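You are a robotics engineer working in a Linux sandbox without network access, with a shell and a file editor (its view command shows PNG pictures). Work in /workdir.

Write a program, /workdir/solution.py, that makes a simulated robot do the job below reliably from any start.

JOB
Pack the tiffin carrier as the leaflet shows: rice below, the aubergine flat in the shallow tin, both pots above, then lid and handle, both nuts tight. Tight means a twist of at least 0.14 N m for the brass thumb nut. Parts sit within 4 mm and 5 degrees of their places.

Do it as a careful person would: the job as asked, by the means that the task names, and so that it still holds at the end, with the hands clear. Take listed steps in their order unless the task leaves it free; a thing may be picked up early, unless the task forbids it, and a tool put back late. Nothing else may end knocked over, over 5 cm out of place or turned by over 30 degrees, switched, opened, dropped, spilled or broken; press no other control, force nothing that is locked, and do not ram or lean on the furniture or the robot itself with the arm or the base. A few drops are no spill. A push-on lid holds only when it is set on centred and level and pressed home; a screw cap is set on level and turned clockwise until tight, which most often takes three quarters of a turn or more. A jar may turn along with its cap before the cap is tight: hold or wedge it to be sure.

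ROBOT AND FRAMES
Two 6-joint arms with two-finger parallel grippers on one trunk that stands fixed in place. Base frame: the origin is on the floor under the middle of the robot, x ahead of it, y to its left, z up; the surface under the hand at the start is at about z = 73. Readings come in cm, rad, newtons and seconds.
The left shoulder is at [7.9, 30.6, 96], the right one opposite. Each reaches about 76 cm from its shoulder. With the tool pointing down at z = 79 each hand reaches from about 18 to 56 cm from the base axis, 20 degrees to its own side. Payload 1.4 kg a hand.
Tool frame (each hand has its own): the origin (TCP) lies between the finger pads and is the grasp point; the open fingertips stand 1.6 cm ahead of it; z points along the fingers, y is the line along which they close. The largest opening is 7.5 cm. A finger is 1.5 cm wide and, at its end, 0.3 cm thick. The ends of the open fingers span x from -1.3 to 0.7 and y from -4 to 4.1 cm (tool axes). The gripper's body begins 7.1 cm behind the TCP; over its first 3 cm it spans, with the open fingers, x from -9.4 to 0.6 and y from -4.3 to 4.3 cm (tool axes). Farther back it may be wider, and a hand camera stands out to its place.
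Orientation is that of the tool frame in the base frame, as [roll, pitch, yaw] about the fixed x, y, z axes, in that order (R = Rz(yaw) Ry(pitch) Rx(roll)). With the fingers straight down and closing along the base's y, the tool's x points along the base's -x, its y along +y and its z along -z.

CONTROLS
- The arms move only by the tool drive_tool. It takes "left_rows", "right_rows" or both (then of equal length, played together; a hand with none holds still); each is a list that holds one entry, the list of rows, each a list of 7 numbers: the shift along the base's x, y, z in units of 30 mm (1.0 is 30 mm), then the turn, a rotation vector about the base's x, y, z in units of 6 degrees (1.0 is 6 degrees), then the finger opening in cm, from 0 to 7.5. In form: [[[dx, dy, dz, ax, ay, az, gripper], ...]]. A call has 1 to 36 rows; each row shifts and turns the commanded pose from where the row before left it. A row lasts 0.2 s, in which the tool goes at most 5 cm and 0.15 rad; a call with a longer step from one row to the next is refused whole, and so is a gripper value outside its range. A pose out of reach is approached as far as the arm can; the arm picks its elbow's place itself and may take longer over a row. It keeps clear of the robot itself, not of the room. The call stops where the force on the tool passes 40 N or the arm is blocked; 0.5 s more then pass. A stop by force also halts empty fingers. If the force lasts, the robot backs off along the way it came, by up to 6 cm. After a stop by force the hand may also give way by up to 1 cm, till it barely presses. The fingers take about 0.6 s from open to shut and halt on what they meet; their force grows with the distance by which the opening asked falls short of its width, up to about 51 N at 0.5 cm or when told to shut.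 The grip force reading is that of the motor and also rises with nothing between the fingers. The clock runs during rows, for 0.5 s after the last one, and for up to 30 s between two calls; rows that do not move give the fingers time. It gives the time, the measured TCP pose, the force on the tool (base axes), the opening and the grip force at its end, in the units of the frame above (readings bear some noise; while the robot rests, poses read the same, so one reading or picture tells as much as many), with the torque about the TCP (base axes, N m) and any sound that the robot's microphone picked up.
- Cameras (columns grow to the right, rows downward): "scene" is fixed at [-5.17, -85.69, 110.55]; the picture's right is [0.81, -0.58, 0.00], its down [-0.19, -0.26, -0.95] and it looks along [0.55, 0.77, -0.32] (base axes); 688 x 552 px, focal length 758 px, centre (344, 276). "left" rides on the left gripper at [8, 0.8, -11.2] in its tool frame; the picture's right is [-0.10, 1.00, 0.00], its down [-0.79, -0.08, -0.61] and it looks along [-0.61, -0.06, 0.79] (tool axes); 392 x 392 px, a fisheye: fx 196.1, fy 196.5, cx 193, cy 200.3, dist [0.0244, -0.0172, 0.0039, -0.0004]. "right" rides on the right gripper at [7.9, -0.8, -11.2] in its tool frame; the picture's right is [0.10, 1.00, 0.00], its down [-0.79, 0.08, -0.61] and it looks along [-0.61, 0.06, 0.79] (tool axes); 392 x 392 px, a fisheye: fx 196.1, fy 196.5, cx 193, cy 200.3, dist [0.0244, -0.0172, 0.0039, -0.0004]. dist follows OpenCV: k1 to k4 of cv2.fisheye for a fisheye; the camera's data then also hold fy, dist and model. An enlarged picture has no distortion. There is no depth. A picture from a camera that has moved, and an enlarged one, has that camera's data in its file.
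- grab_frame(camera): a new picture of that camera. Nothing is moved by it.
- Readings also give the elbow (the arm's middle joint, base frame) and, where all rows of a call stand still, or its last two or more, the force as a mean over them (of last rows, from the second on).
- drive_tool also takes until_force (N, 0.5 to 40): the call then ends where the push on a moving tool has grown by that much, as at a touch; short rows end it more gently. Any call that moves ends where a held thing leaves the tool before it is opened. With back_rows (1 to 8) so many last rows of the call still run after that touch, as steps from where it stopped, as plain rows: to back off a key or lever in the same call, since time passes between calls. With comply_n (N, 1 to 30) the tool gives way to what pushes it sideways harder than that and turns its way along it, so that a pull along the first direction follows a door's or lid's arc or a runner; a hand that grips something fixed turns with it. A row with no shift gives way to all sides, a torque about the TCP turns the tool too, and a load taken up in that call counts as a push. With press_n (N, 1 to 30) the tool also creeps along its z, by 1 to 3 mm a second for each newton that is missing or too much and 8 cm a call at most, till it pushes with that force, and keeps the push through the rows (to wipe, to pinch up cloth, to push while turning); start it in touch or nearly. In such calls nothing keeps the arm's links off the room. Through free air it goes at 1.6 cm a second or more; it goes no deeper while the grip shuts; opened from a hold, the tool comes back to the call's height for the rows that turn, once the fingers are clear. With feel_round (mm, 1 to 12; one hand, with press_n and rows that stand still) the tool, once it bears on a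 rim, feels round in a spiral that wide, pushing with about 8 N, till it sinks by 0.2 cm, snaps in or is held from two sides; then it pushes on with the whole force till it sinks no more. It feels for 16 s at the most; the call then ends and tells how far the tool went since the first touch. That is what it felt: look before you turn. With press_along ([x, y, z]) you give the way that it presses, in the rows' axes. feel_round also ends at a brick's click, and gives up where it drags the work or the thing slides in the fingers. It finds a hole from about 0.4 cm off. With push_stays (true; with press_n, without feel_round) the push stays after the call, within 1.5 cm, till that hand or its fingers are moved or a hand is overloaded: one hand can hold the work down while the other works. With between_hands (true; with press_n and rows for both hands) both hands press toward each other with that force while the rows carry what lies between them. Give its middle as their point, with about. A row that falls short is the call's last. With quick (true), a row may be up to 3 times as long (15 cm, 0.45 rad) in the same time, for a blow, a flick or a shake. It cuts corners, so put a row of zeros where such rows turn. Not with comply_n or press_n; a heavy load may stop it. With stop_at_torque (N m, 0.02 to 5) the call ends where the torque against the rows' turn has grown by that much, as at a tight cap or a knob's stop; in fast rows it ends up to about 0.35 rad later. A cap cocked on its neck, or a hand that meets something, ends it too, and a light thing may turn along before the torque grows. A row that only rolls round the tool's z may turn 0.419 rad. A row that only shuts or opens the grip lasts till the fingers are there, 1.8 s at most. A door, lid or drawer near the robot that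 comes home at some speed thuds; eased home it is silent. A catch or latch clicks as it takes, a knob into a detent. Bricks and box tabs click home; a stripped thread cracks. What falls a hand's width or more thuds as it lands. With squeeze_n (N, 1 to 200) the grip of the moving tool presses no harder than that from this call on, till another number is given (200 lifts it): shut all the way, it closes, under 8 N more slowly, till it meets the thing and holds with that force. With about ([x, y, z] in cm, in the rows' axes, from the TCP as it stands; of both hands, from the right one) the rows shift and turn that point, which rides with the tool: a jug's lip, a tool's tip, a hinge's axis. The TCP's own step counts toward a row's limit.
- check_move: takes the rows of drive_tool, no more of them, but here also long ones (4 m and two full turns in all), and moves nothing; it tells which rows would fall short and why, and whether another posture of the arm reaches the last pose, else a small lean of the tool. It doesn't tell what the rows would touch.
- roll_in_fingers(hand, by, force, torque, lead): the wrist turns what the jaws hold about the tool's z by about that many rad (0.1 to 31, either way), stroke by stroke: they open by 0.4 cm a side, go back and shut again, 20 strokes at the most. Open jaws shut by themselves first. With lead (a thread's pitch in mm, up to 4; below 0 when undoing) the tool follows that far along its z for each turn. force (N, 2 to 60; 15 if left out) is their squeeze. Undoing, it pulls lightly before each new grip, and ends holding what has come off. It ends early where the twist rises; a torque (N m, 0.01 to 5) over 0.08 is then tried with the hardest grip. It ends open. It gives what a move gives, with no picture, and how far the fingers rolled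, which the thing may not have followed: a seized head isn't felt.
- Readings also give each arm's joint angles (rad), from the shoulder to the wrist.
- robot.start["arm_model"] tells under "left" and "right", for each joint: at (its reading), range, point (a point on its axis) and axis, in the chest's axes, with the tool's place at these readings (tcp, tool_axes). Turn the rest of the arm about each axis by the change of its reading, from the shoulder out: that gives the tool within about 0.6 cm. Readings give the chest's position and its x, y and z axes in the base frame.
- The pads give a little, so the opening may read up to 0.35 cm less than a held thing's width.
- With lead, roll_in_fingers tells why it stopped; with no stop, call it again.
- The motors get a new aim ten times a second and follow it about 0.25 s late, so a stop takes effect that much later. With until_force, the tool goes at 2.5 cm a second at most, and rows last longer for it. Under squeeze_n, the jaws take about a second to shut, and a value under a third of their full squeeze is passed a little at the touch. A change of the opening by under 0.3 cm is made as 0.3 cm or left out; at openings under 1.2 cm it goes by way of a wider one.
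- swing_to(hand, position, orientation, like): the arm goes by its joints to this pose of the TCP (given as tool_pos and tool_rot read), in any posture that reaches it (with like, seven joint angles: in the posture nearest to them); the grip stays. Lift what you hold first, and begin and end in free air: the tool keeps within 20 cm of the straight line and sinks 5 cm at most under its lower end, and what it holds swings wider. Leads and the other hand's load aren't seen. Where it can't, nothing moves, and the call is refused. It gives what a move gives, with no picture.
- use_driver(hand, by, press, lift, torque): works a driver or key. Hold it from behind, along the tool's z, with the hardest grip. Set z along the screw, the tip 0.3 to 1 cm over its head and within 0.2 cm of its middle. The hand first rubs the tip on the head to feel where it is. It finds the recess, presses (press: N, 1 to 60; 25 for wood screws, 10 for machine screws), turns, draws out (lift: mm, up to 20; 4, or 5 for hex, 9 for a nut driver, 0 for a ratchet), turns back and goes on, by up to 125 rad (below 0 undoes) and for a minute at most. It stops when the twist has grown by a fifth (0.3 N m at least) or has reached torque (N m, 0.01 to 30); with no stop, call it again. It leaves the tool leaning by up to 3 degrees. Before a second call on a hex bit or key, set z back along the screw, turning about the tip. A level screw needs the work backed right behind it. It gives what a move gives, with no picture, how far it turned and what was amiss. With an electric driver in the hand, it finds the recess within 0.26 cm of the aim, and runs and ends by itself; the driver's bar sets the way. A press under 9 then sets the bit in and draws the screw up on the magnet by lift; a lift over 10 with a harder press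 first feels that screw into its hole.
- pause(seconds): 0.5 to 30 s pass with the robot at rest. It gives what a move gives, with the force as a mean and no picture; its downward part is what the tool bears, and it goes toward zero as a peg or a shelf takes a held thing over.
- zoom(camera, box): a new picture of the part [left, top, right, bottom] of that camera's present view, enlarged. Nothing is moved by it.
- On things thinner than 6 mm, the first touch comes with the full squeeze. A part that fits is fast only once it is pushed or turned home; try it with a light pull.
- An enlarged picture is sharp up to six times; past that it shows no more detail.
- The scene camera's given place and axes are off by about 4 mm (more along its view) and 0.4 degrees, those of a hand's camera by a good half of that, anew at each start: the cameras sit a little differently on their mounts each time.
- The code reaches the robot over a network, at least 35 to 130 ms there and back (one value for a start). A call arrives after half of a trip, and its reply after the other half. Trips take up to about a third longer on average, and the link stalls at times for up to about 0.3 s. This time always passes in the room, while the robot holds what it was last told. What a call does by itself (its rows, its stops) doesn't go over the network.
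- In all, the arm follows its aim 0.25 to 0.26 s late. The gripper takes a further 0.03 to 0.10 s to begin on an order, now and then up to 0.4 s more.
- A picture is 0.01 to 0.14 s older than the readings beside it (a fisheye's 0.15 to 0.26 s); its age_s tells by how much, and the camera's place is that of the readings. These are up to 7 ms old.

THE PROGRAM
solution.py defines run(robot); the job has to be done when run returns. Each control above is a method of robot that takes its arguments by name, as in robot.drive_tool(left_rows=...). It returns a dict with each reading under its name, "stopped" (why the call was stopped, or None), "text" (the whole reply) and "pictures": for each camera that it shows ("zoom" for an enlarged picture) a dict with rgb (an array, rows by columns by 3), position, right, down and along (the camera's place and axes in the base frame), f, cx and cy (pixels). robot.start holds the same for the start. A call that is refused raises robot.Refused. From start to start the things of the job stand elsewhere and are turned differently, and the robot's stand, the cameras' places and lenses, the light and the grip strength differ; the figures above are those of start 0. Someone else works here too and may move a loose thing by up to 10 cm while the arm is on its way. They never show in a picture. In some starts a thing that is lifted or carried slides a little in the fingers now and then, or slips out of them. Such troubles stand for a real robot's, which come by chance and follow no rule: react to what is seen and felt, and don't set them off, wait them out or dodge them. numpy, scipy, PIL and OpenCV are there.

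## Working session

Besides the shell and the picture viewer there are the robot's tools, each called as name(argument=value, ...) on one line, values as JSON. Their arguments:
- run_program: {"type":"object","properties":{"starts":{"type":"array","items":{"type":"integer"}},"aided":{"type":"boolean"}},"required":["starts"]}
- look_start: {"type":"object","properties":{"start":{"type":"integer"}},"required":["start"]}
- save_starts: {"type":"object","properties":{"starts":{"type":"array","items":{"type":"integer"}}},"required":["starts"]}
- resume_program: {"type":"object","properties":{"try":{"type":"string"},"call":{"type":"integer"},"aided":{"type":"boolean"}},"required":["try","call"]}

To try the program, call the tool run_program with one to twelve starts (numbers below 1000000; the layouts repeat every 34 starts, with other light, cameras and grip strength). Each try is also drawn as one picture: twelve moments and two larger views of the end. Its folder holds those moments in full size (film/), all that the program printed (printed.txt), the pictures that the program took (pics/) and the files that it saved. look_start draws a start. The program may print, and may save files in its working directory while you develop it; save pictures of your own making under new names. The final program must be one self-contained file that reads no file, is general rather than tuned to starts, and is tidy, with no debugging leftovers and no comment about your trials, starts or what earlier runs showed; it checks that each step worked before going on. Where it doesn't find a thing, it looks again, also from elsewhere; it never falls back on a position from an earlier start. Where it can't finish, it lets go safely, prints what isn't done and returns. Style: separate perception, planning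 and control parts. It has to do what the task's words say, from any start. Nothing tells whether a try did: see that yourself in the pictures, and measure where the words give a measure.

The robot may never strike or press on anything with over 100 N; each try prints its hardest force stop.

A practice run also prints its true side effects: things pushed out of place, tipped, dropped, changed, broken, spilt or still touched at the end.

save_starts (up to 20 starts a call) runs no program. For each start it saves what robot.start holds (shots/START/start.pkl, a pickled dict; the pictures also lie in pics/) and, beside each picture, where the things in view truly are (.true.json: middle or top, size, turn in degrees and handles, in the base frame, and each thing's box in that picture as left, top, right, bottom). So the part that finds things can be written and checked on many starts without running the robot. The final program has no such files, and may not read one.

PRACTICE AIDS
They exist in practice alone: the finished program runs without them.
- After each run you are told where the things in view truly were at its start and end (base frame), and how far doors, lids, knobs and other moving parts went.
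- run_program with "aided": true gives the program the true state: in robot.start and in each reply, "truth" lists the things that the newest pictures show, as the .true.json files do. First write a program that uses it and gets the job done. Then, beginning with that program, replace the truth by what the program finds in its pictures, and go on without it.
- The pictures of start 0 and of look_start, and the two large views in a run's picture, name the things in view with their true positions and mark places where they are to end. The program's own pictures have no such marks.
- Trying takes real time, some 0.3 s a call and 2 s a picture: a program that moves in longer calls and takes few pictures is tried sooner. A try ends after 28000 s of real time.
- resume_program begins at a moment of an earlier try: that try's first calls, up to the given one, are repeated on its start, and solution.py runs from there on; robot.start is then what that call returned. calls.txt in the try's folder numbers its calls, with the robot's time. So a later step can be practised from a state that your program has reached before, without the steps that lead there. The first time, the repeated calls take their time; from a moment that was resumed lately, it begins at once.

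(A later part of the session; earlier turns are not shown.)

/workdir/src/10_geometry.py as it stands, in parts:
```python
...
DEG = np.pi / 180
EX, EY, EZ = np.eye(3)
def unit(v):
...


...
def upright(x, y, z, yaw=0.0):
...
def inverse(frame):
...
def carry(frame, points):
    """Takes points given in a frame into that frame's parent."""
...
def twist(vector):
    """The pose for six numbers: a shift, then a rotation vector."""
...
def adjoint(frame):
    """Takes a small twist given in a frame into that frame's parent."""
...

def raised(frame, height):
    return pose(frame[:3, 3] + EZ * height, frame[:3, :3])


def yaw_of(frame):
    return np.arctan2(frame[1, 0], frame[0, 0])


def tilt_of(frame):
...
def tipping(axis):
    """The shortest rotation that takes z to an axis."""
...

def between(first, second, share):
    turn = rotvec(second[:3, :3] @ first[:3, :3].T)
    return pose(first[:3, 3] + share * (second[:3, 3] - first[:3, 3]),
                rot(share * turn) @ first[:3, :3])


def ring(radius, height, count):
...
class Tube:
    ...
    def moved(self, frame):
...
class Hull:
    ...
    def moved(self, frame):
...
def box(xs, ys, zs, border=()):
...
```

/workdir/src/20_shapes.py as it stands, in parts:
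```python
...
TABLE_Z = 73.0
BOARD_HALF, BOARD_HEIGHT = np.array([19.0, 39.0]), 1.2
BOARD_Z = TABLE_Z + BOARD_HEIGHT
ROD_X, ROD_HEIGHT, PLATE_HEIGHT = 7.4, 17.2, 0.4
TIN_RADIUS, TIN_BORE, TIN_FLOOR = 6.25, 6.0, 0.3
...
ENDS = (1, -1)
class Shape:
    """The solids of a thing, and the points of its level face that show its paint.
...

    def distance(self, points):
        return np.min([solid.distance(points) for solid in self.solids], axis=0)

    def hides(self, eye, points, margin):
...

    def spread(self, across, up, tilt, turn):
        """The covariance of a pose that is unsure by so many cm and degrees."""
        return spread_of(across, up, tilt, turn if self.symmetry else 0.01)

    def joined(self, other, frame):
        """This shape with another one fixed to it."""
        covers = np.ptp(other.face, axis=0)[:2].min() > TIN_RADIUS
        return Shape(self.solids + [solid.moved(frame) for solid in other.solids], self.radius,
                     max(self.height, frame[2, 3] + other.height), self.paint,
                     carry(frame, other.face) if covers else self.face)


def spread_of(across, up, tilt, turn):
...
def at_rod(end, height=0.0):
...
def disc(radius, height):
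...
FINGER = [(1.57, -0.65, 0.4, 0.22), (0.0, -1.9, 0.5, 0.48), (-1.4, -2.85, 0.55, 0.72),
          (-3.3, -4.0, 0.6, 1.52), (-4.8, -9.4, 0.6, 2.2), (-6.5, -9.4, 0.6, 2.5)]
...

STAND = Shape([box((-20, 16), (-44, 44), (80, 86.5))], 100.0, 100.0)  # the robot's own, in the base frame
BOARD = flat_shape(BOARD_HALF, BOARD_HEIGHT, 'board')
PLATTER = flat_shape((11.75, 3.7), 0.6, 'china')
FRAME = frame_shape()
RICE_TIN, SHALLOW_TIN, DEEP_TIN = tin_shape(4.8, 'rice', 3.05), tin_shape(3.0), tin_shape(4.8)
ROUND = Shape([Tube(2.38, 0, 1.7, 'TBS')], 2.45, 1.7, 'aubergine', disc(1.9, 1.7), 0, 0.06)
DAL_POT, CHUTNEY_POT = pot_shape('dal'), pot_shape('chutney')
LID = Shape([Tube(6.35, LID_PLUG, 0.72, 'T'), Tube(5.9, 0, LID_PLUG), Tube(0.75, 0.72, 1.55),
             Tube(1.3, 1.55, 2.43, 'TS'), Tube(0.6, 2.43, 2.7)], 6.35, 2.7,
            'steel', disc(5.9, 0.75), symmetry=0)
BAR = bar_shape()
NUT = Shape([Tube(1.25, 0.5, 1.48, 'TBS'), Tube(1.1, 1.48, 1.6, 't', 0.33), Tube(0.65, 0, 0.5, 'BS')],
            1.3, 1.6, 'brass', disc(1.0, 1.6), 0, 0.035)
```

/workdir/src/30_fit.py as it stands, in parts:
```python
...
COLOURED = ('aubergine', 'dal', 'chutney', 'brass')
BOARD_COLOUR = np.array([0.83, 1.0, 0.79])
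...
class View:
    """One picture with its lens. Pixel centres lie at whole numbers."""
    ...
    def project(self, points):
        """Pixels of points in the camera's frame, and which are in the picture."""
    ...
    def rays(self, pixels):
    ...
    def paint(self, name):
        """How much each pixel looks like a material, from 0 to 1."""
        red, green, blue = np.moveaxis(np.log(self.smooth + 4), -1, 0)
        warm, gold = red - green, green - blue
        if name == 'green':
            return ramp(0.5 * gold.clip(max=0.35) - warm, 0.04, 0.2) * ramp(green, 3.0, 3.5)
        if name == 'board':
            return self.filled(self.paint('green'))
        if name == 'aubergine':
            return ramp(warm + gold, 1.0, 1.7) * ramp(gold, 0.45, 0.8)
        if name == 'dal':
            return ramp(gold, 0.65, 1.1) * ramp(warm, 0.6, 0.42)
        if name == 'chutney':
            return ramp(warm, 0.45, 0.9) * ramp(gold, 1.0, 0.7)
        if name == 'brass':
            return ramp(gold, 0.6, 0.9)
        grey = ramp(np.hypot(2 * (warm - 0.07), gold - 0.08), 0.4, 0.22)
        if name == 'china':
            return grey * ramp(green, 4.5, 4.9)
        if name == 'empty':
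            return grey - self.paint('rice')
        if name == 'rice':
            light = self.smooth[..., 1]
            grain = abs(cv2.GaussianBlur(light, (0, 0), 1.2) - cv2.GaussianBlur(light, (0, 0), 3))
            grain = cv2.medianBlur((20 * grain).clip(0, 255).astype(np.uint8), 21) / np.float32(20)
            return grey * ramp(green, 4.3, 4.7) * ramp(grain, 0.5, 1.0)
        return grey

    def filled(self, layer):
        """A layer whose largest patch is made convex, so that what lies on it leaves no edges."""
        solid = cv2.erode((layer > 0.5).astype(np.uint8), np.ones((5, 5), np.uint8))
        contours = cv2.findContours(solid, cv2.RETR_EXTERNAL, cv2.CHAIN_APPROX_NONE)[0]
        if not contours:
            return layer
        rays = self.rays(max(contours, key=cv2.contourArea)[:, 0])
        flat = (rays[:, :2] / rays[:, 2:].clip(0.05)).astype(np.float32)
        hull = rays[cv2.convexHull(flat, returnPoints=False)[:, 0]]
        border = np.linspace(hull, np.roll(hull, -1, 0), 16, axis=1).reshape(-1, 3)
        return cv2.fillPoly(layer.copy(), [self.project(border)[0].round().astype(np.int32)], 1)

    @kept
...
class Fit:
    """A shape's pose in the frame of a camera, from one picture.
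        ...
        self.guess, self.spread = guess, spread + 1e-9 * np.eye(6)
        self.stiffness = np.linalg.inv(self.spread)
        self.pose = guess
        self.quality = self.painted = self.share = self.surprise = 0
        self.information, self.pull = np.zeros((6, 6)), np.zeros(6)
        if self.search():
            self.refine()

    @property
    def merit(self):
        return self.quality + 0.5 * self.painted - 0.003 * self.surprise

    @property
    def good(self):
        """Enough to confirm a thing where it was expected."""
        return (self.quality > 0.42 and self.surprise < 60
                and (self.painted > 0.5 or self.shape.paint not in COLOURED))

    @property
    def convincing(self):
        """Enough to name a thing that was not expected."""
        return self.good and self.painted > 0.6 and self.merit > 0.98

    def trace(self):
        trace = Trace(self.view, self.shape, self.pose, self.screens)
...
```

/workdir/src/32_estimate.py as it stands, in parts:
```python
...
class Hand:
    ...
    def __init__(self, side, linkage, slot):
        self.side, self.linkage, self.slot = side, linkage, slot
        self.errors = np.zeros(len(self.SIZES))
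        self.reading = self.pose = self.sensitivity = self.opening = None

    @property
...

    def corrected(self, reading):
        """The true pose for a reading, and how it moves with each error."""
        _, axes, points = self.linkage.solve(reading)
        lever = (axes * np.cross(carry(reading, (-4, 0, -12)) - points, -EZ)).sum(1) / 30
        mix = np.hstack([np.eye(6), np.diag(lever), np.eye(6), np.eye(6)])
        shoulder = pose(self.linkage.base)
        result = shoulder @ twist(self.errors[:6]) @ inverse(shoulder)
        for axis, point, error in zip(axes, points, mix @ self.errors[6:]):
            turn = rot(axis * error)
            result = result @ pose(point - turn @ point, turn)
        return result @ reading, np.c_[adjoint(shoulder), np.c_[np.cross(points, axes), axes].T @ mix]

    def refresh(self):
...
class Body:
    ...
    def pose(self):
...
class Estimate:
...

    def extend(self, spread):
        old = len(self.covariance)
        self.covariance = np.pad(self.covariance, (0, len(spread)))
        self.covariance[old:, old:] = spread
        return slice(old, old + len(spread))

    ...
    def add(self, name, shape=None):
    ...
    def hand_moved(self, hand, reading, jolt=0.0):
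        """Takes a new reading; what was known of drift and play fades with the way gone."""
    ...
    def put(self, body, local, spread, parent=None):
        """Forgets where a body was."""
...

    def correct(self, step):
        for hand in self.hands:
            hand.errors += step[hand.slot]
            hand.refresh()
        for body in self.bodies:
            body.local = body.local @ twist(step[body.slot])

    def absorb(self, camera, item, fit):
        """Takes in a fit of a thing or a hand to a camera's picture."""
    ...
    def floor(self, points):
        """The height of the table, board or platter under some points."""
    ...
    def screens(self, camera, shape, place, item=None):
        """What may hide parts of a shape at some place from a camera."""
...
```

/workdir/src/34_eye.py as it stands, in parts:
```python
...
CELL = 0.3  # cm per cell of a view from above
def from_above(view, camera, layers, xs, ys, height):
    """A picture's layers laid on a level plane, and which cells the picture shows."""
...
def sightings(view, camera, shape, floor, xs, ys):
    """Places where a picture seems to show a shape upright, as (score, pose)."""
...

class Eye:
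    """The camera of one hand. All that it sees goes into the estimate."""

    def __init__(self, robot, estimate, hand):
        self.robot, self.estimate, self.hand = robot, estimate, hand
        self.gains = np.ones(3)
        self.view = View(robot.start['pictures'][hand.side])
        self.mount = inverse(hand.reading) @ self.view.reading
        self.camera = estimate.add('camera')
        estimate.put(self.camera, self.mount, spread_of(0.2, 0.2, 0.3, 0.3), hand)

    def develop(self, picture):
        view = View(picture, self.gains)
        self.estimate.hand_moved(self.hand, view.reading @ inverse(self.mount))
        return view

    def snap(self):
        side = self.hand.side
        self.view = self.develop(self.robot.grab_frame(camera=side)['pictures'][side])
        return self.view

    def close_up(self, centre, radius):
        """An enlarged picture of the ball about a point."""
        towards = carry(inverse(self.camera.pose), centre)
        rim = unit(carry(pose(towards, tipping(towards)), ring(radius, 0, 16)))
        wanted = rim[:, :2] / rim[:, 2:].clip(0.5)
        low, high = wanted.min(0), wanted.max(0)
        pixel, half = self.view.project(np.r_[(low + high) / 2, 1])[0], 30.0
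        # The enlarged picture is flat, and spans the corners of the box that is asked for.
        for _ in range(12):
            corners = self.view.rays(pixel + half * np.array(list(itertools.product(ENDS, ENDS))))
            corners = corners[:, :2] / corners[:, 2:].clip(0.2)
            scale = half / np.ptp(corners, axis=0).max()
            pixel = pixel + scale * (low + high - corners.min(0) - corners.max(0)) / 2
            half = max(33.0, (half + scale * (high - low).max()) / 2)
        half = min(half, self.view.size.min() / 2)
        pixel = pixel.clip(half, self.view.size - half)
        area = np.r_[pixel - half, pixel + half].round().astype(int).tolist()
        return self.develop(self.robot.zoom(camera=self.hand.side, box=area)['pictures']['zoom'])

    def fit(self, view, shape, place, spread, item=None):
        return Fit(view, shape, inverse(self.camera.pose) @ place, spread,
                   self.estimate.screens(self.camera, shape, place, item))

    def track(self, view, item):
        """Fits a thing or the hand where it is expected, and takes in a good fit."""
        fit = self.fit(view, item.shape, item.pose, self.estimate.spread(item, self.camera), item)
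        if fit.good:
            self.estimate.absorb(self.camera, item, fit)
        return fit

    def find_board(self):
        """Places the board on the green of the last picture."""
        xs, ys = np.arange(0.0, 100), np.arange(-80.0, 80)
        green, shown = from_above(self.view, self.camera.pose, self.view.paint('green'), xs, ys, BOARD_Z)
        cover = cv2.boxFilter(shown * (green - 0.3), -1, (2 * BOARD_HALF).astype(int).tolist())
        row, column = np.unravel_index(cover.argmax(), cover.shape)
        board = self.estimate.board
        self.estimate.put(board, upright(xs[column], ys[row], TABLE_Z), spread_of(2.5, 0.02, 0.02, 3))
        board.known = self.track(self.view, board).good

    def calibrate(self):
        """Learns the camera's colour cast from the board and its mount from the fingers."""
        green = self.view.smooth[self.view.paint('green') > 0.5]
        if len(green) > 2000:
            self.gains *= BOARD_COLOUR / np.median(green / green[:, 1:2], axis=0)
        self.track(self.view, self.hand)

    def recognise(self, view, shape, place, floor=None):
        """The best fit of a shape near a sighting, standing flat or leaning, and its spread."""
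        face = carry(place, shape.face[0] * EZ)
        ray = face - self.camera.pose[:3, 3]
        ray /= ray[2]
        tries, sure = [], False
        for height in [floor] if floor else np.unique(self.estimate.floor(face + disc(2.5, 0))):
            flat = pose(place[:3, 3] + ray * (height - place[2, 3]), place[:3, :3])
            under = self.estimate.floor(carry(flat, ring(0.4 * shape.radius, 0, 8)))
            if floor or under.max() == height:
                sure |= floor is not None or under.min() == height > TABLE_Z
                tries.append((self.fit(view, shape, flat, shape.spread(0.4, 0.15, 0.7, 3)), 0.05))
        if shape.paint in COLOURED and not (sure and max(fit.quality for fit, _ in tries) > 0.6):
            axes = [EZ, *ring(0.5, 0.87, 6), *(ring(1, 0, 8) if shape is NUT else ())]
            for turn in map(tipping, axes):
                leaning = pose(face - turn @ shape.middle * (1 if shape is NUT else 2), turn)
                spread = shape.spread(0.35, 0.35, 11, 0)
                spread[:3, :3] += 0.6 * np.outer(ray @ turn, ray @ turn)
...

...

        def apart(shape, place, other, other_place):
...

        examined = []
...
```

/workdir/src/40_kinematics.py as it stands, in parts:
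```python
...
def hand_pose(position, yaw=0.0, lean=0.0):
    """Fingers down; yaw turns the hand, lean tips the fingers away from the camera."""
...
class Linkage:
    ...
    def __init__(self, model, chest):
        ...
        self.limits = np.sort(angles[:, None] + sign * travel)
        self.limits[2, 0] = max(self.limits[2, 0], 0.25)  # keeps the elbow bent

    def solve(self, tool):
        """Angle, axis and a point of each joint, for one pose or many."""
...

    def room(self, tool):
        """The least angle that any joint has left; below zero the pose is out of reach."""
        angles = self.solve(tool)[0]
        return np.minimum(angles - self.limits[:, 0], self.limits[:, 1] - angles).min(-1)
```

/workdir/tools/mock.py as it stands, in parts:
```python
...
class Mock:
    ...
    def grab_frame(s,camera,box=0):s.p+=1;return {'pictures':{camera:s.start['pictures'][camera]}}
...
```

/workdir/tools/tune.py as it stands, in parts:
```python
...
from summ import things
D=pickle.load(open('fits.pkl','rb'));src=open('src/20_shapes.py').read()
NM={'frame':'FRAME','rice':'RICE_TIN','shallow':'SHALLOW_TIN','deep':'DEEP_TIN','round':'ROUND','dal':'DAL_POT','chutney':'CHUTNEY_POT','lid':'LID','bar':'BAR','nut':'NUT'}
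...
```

View /workdir/pics/m.jpg

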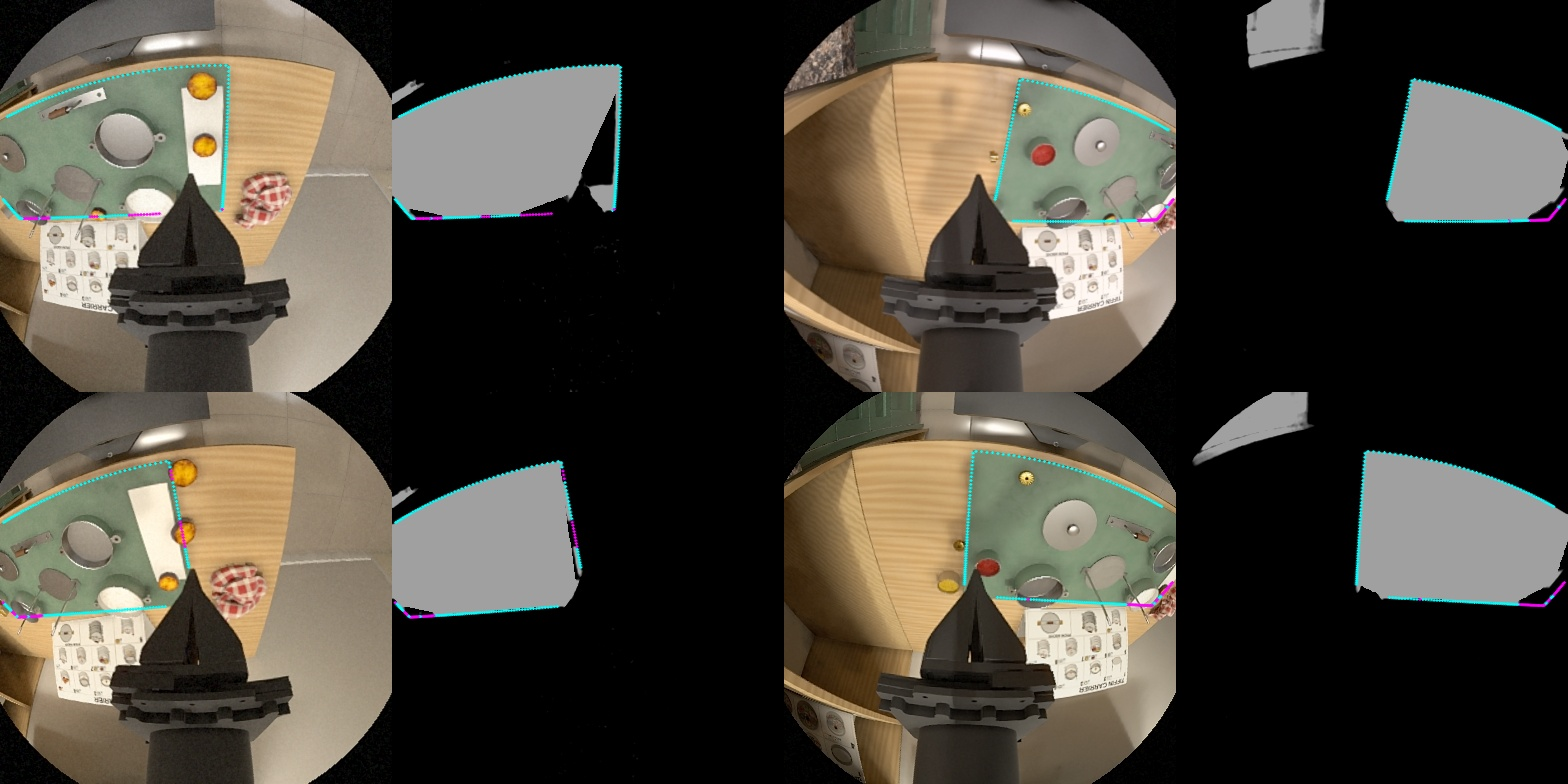

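```bash
cd /workdir; python3 - <<'E'
def sub(f,a,b):
    s=open(f).read();assert s.count(a)==1,(f,a,s.count(a));open(f,'w').write(s.replace(a,b))
f='src/30_fit.py'
sub(f,'''        solid = cv2.erode((layer > 0.5).astype(np.uint8), np.ones((5, 5), np.uint8))
''','''        solid = (layer > 0.6).astype(np.uint8)
''')
sub(f,'''        return cv2.fillPoly(layer.copy(), [self.project(border)[0].round().astype(np.int32)], 1)
''','''        patch = cv2.fillPoly(0 * layer, [self.project(border)[0].round().astype(np.int32)], 1)
        return np.maximum(layer, cv2.erode(patch, np.ones((5, 5), np.uint8)))
''')
sub(f,'''        return grey

''','''        return grey if name == 'steel' else np.ones_like(grey)

''')
f='src/10_geometry.py'
sub(f,'''    def distance(self, points):
        points = carry(self.inverse, points)
''','''    def skin(self):
        heights = np.linspace(self.bottom, self.top, 2 + int((self.top - self.bottom) / 2))
        return carry(self.frame, np.vstack([ring(self.radius, z, 3 + int(4 * self.radius)) for z in heights]))

    def distance(self, points):
        points = carry(self.inverse, points)
''')
sub(f,'''    def distance(self, points):
        return (points @ self.planes''','''    def skin(self):
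        ends = np.array(list(itertools.combinations(self.corners, 2)))
        return np.linspace(ends[:, 0], ends[:, 1], 2 + int(np.ptp(self.corners, axis=0).max() / 3)).reshape(-1, 3)

    def distance(self, points):
        return (points @ self.planes''')
sub(f,'''def raised(frame, height):
    return pose(frame[:3, 3] + EZ * height, frame[:3, :3])
''','''def raised(frame, height):
    """One pose or many, lifted by one height or many."""
    return frame + np.multiply.outer(height, pose(EZ) - np.eye(4))


def turned(yaw):
    return upright(0, 0, 0, yaw)
''')
sub(f,'''def between(first''','''def apart(first, second):
    """The level distance between two poses, or many."""
    return np.linalg.norm((second - first)[..., :2, 3], axis=-1)


def between(first''')
f='src/20_shapes.py'
sub(f,'''        covers = np.ptp(other.face, axis=0)[:2].min() > TIN_RADIUS
        return Shape(self.solids + [solid.moved(frame) for solid in other.solids], self.radius,
                     max(self.height, frame[2, 3] + other.height), self.paint,
''','''        covers = np.ptp(other.face, axis=0)[:2].min() > TIN_RADIUS
        return Shape(self.solids + [solid.moved(frame) for solid in other.solids], self.radius,
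                     max(self.height, frame[2, 3] + other.height), 'any',
''')
sub(f,'''    def spread(self, across''','''    def skin(self):
        """Points all over the surface."""
        return np.vstack([solid.skin() for solid in self.solids])

    def spread(self, across''')
sub(f,'''STAND = Shape([box((-20, 16), (-44, 44), (80, 86.5))], 100.0, 100.0)  # the robot's own, in the base frame
''','''# The robot's own stand in the base frame; the table, leaflet and shelf in the board's frame.
STAND = Shape([box((-20, 16), (-44, 44), (80, 86.5))], 200.0, 100.0)
FURNITURE = Shape([box((-40, 80), (-90, 90), (-20, 0)), box((22, 50), (-21, 21), (0, 27)),
                   box((-40, 80), (-90, -57), (0, 90))], 200.0, 100.0)
''')
f='src/32_estimate.py'
sub(f,'''        shoulder = pose(self.linkage.base)
        result = shoulder @ twist(self.errors[:6]) @ inverse(shoulder)
''','''        result = self.shoulder_error()
''')
sub(f,'''        return result @ reading, np.c_[adjoint(shoulder), np.c_[np.cross(points, axes), axes].T @ mix]
''','''        return result @ reading, np.c_[adjoint(pose(self.linkage.base)),
                                       np.c_[np.cross(points, axes), axes].T @ mix]
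''')
sub(f,'''    def corrected(self, reading):''','''    def shoulder_error(self):
        return pose(self.linkage.base) @ twist(self.errors[:6]) @ pose(-self.linkage.base)

    def room(self, wanted):
        """For one true pose or many, the least angle that any joint has left."""
        angles = self.linkage.solve(inverse(self.shoulder_error()) @ wanted)[0] - self.errors[6:12]
        return np.minimum(angles - self.linkage.limits[:, 0], self.linkage.limits[:, 1] - angles).min(-1)

    def corrected(self, reading):''')
sub(f,'''        self.reading = self.pose = self.sensitivity = self.opening = None
''','''        self.reading = self.pose = self.sensitivity = self.opening = self.mount = None
''')
sub(f,'''    def extend(self, spread):''','''    @property
    def missing(self):
        return [body for body in self.bodies if not body.known]

    def load(self, hand):
        """The thing that a hand carries, if any."""
        return next((body for body in self.things if body.parent is hand), None)

    def extend(self, spread):''')
sub(f,'''    def correct(self, step):''','''    def merge(self, body, whole):
        """A body has become a part of another."""
        whole.shape = whole.shape.joined(body.shape, inverse(whole.pose) @ body.pose)
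        self.bodies.remove(body)

    def correct(self, step):''')
f='src/40_kinematics.py'
sub(f,'''
    def room(self, tool):
        """The least angle that any joint has left; below zero the pose is out of reach."""
        angles = self.solve(tool)[0]
        return np.minimum(angles - self.limits[:, 0], self.limits[:, 1] - angles).min(-1)
''','')
sub(f,"max(self.limits[2, 0], 0.25)","max(self.limits[2, 0], 0.35)")
s=open('src/34_eye.py').read()
s=s[:s.index('class Eye:')]+'''class Eye:
    """The camera of one hand. All that it sees goes into the estimate."""

    def __init__(self, robot, estimate, hand):
        self.robot, self.estimate, self.hand = robot, estimate, hand
        self.gains = np.ones(3)
        self.view = View(robot.start['pictures'][hand.side])
        hand.mount = inverse(hand.reading) @ self.view.reading
        self.camera = estimate.add('camera')
        estimate.put(self.camera, hand.mount, spread_of(0.2, 0.2, 0.3, 0.3), hand)

    def develop(self, picture):
        view = View(picture, self.gains)
        self.estimate.hand_moved(self.hand, view.reading @ inverse(self.hand.mount))
        return view

    def snap(self):
        side = self.hand.side
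        self.view = self.develop(self.robot.grab_frame(camera=side)['pictures'][side])
        return self.view

    def close_up(self, centre, radius):
        """An enlarged picture of the ball about a point."""
        towards = carry(inverse(self.camera.pose), centre)
        rim = unit(carry(pose(towards, tipping(towards)), ring(radius, 0, 16)))
        wanted = rim[:, :2] / rim[:, 2:].clip(0.5)
        low, high = wanted.min(0), wanted.max(0)
        pixel, half = self.view.project(np.r_[(low + high) / 2, 1])[0], 30.0
        # The enlarged picture is flat, and spans the corners of the box that is asked for.
        for _ in range(12):
            corners = self.view.rays(pixel + half * np.array(list(itertools.product(ENDS, ENDS))))
            corners = corners[:, :2] / corners[:, 2:].clip(0.2)
            scale = half / np.ptp(corners, axis=0).max()
            pixel = pixel + scale * (low + high - corners.min(0) - corners.max(0)) / 2
            half = max(33.0, (half + scale * (high - low).max()) / 2)
        half = min(half, self.view.size.min() / 2)
        pixel = pixel.clip(half, self.view.size - half)
        area = np.r_[pixel - half, pixel + half].round().astype(int).tolist()
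        return self.develop(self.robot.zoom(camera=self.hand.side, box=area)['pictures']['zoom'])

    def fit(self, view, shape, place, spread, item=None):
        return Fit(view, shape, inverse(self.camera.pose) @ place, spread,
                   self.estimate.screens(self.camera, shape, place, item))

    def track(self, view, item):
        """Fits a thing or the hand where it is expected, and takes in a good fit."""
        fit = self.fit(view, item.shape, item.pose, self.estimate.spread(item, self.camera), item)
        if fit.good:
            self.estimate.absorb(self.camera, item, fit)
        return fit

    def look(self):
        """Takes a picture and follows what is large enough in it; gives the fits by thing."""
        view = self.snap()
        sizes = {body: body.shape.extent / np.linalg.norm(body.centre - self.camera.pose[:3, 3])
                 for body in self.estimate.things}
        return {body: self.track(view, body) for body in sorted(sizes, key=sizes.get, reverse=True)
                if sizes[body] > 0.07}

    def examine(self, body):
        return self.track(self.close_up(body.centre, body.shape.extent + 1.5), body)

    def find_board(self):
        """Places the board on the green of the last picture."""
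        xs, ys = np.arange(0.0, 100), np.arange(-80.0, 80)
        green, shown = from_above(self.view, self.camera.pose, self.view.paint('board'), xs, ys, BOARD_Z)
        cover = cv2.boxFilter(shown * (green - 0.3), -1, (2 * BOARD_HALF).astype(int).tolist())
        row, column = np.unravel_index(cover.argmax(), cover.shape)
        board = self.estimate.board
        self.estimate.put(board, upright(xs[column], ys[row], TABLE_Z), spread_of(2.5, 0.02, 0.02, 3))
        board.known = self.track(self.view, board).good

    def calibrate(self):
        """Learns the camera's colour cast from the board and its mount from the fingers."""
        green = self.view.smooth[self.view.paint('green') > 0.5]
        if len(green) > 2000:
            self.gains *= BOARD_COLOUR / np.median(green / green[:, 1:2], axis=0)
        self.track(self.view, self.hand)

    def sight_line(self, shape, place):
        return carry(place, shape.face[0] * EZ) - self.camera.pose[:3, 3]

    def recognise(self, view, shape, place):
        """Fits of a shape near a sighting, as (merit, fit, whether it stands flat)."""
        ray = self.sight_line(shape, place)
        face, ray = self.camera.pose[:3, 3] + ray, ray / ray[2]
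        shift = adjoint(inverse(place) @ self.camera.pose)
        doubt = np.diag(shift @ self.estimate.spread(self.camera) @ shift.T)

        def attempt(guess, across, tilt, up):
            spread = shape.spread(across, 0.1, np.hypot(tilt, doubt[3:5].max() ** 0.5 / DEG), 3)
            along = ray @ guess[:3, :3]
            spread[:3, :3] += (up ** 2 + doubt[2]) * np.outer(along, along)
            return self.fit(view, shape, guess, spread)

        found, sure = [], False
        for height in np.unique(self.estimate.floor(face + disc(2.5, 0))):
            flat = pose(place[:3, 3] + ray * (height - place[2, 3]), place[:3, :3])
            under = self.estimate.floor(carry(flat, ring(0.4 * shape.radius, 0, 8)))
            if under.max() == height and (shape is not PLATTER or under.min() > TABLE_Z):
                fit = attempt(flat, 0.4, 0.5, 0.1)
                found.append((fit.merit + 0.05, fit, True))
                sure |= under.min() > TABLE_Z and under.min() == height and fit.quality > 0.6
        if shape.paint in COLOURED and not sure:
            for axis in [EZ, *ring(0.5, 0.87, 6), *(ring(1, 0, 8) if shape is NUT else ())]:
                leaning = pose(face - axis * shape.height * (0.5 if shape is NUT else 1), tipping(axis))
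                fit = attempt(leaning, 0.35, 11, 0.8)
                found.append((fit.merit - 0.04 * (1 - axis[2]), fit, False))
        return found

    def discover(self):
        """Searches the last picture for the things whose places are not known."""
        estimate = self.estimate
        xs, ys = (np.arange(middle - half - 14, middle + half + 14, CELL)
                  for middle, half in zip(estimate.board.pose[:2, 3], BOARD_HALF))
        ys = ys[abs(ys - self.camera.pose[1, 3]) < 40]
        leads = [(score, shape, place) for shape in dict.fromkeys(body.shape for body in estimate.missing)
                 for score, place in sightings(self.view, self.camera.pose, shape, BOARD_Z, xs, ys)]
        leads = [lead[1:] for lead in sorted(leads, key=lambda lead: -lead[0] - 0.03 * lead[1].radius)]

        def aside(one, other):
            return np.linalg.norm(np.cross(self.sight_line(*one), unit(self.sight_line(*other))))

        for lead in leads:
            shape, place = lead
            wanted = {body.shape: body for body in estimate.missing}
            if shape not in wanted or shape is not PLATTER and any(
                    aside(lead, (body.shape, body.pose)) < body.shape.face[:, 1].max() + 0.5
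                    for body in estimate.things if body.shape not in (BOARD, PLATTER)):
                continue
            rough = self.fit(self.view, shape, place, shape.spread(0.4, 0.6, 2, 3))
            if rough.share < 0.7 or rough.merit < (0.6 if shape.paint in COLOURED else 0.7):
                continue
            close = self.close_up(carry(place, shape.middle), shape.extent + 1.5)
            found = [result for rival in leads
                     if rival[0] in wanted and aside(lead, rival) < 1.5 and rival[0].radius > 0.7 * shape.radius
                     for result in self.recognise(close, *rival)]
            _, fit, flat = max(found, key=lambda result: result[0], default=(0, None, False))
            if fit and fit.convincing:
                spread = fit.shape.spread(2, 0.02, 0.05, 5) if flat else fit.shape.spread(1, 1, 11, 0)
                estimate.put(wanted[fit.shape], self.camera.pose @ (fit.guess if flat else fit.pose), spread)
                estimate.absorb(self.camera, wanted[fit.shape], fit)


'''
open('src/34_eye.py','w').write(s)
E
cat > src/42_grips.py <<'E'
# =============================================================================
# Planning: grips, and the room that a hand needs
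# =============================================================================

OPEN = 7.5
ROOMY = 2.0  # more clearance than this is of no further use
LEANS = np.radians([0, 11, -11, 22, -22, 33, -30])


class Grips:
    """The ways to hold a shape, as tool poses in its frame.

    `poses[turn, kind]` runs over the turns that leave the shape looking the
    same. Each of `spots` is (pose, cost) of the top of what the fingers pinch;
    they go `depth` below it.
    """

    def __init__(self, shape, width, squeeze, depth, spots, offset=0.2):
        self.width, self.squeeze, self.depth = width, squeeze, depth
        self.before, self.after = min(width + 2.0, OPEN), width + 0.7
        tip, *corners, _ = FINGER[0]
        kinds, costs = [], []
        for (spot, cost), lean in itertools.product(spots, LEANS):
            tool = hand_pose((0, 0, 0), 0, lean) @ pose((offset, 0, depth / 2 - tip))
            lowest = carry(tool, [(x, 0, tip) for x in corners])[:, 2].min()
            kinds.append(spot @ raised(tool, -depth - lowest))
            costs.append(cost + 3 * lean ** 2)
        turns = np.linspace(0, 2 * np.pi, shape.symmetry or 24, endpoint=False)
        self.poses = np.array([turned(yaw) for yaw in turns])[:, None] @ np.array(kinds)
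        self.costs = np.array(costs)


def on_top(height):
    return [(pose(EZ * height), 0.0)]


def wall_grips(tin, depth):
    wall = pose((0, (TIN_RADIUS + TIN_BORE) / 2, tin.height))
    return Grips(tin, 0.25, 200, depth,
                 [(turned(aside) @ wall @ turned(flip), 1.5 * abs(aside))
                  for aside in np.radians([0, 12, -12, 26, -26, 45, -45, 62, -62]) for flip in (0, np.pi)], 0.4)


GRIPS = {
    FRAME: Grips(FRAME, 0.6, 200, 4.0, [(at_rod(1, ROD_HEIGHT) @ turned(yaw), 0.0)
                                        for yaw in np.arange(0, 2 * np.pi, 20 * DEG)], 0.6),
    RICE_TIN: wall_grips(RICE_TIN, 1.4),
    SHALLOW_TIN: wall_grips(SHALLOW_TIN, 2.0),
    DEEP_TIN: wall_grips(DEEP_TIN, 2.2),
    ROUND: Grips(ROUND, 4.75, 3.5, 1.35, on_top(1.7)),
    DAL_POT: Grips(DAL_POT, 5.6, 15, 1.9, on_top(3.37)),
    CHUTNEY_POT: Grips(CHUTNEY_POT, 5.6, 15, 1.9, on_top(3.37)),
    LID: Grips(LID, 2.6, 25, 1.3, on_top(2.43)),
    BAR: Grips(BAR, 1.5, 30, 2.0, on_top(4.95)),
    NUT: Grips(NUT, 2.5, 20, 1.15, on_top(1.6), 0.0),
}


@cache
def hand_balls(opening):
    """Centres in the tool's frame and radii of balls that fill the gripper.

    They grow with the distance from the fingertips, as the doubt about them does.
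    """
    sections = np.array(FINGER[::-1]).T
    balls = []
    for z in (1.42, 1.0, 0.55, 0.1, -0.4, -0.9, -1.5, -2.2, -3.0, -3.9, -4.8, -5.8):
        back, front, thick = (np.interp(z, sections[0], values) for values in sections[1:])
        balls += [(x, end * (opening + thick) / 2, z, thick / 2) for end in ENDS
                  for x in np.linspace(back + thick / 2, front - thick / 2, 3 if z > -1 else 5)]
    balls += [(x, y, -7.7, 1.1) for x in np.linspace(-8.3, -0.5, 5) for y in np.linspace(-3.4, 3.4, 4)]
    balls += [(-4.4, 0, z, 3.2) for z in (-11, -14, -17, -20)]
    balls += [(x, 0, -12.8, 0.7) for x in (0.5, 2.5, 4.5, 6.5)] + [(8.8, 0, -12.5, 2.3)]
    balls = np.array(balls)
    return balls[:, :3], balls[:, 3] + 0.03 * np.linalg.norm(balls[:, [0, 2]] - (0, 1.5), axis=1)


def arm_balls(hand, tools, opening):
    """Centres and radii of balls that fill a hand and its wrist at some tool poses."""
    centres, radii = hand_balls(round(opening, 1))
    _, axes, points = hand.linkage.solve(tools)
    wrist = np.stack([points[..., 4, :] - 4.5 * axes[..., 4, :], points[..., 3, :]], -2)
    centres = centres @ np.swapaxes(tools[..., :3, :3], -1, -2) + tools[..., None, :3, 3]
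    return np.concatenate([centres, wrist], -2), np.r_[radii, 4.2, 4.5]


def clearance(centres, radii, shape, place):
    """How far each set of balls stays from a shape at some place."""
    points = carry(inverse(place), centres)
    radii = np.broadcast_to(radii, points.shape[:-1])
    gaps = np.full(radii.shape, ROOMY)
    near = ((np.hypot(points[..., 0], points[..., 1]) < shape.radius + radii + ROOMY)
            & (points[..., 2] < shape.height + radii + ROOMY))
    if near.any():
        gaps[near] = np.minimum(shape.distance(points[near]) - radii[near], ROOMY)
    return gaps.min(-1)


def tightness(room, least, scale):
    """A cost that grows as some room runs out."""
    return np.where(room > least, scale / np.maximum(room, least), np.inf)


def reach_costs(hand, tools, rise):
    return tightness(np.minimum(hand.room(tools), hand.room(raised(tools, rise))), 0.05, 0.2)


def clearance_costs(hand, tools, rise, opening, obstacles):
    column = raised(tools[..., None, :, :], np.linspace(0, rise, 1 + int(rise / 4)))
    balls = arm_balls(hand, column, opening)
    return sum(tightness(clearance(*balls, *obstacle).min(-1), 0.06, 0.35) - 0.35 / ROOMY
               for obstacle in obstacles)


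def descent_costs(hand, tools, rise, opening, obstacles):
    """The cost of coming straight down by `rise` to each of some tool poses."""
    costs = reach_costs(hand, tools, rise)
    within = np.isfinite(costs)
    costs[within] += clearance_costs(hand, tools[within], rise, opening, obstacles)
    return costs


E
```

```text
(no output)
```

```bash
cd /workdir; ls runs/003_start0/pics; python3 tools/mont.py pics/m.jpg 3 520 runs/003_start0/pics/00[1-6]_zoom.png
```

```text
000_left.json
000_left.png
000_right.json
000_right.png
000_scene.json
000_scene.png
001_zoom.json
001_zoom.png
002_zoom.json
002_zoom.png
003_zoom.json
003_zoom.png
004_zoom.json
004_zoom.png
005_zoom.json
005_zoom.png
006_zoom.json
006_zoom.png
007_zoom.json
007_zoom.png
008_zoom.json
008_zoom.png
009_zoom.json
009_zoom.png
010_zoom.json
010_zoom.png
011_zoom.json
011_zoom.png
012_zoom.json
012_zoom.png
013_zoom.json
013_zoom.png
014_zoom.json
014_zoom.png
015_zoom.json
015_zoom.png
016_zoom.json
016_zoom.png
017_zoom.json
017_zoom.png
018_zoom.json
018_zoom.png
019_zoom.json
019_zoom.png
020_right.json
020_right.png
```

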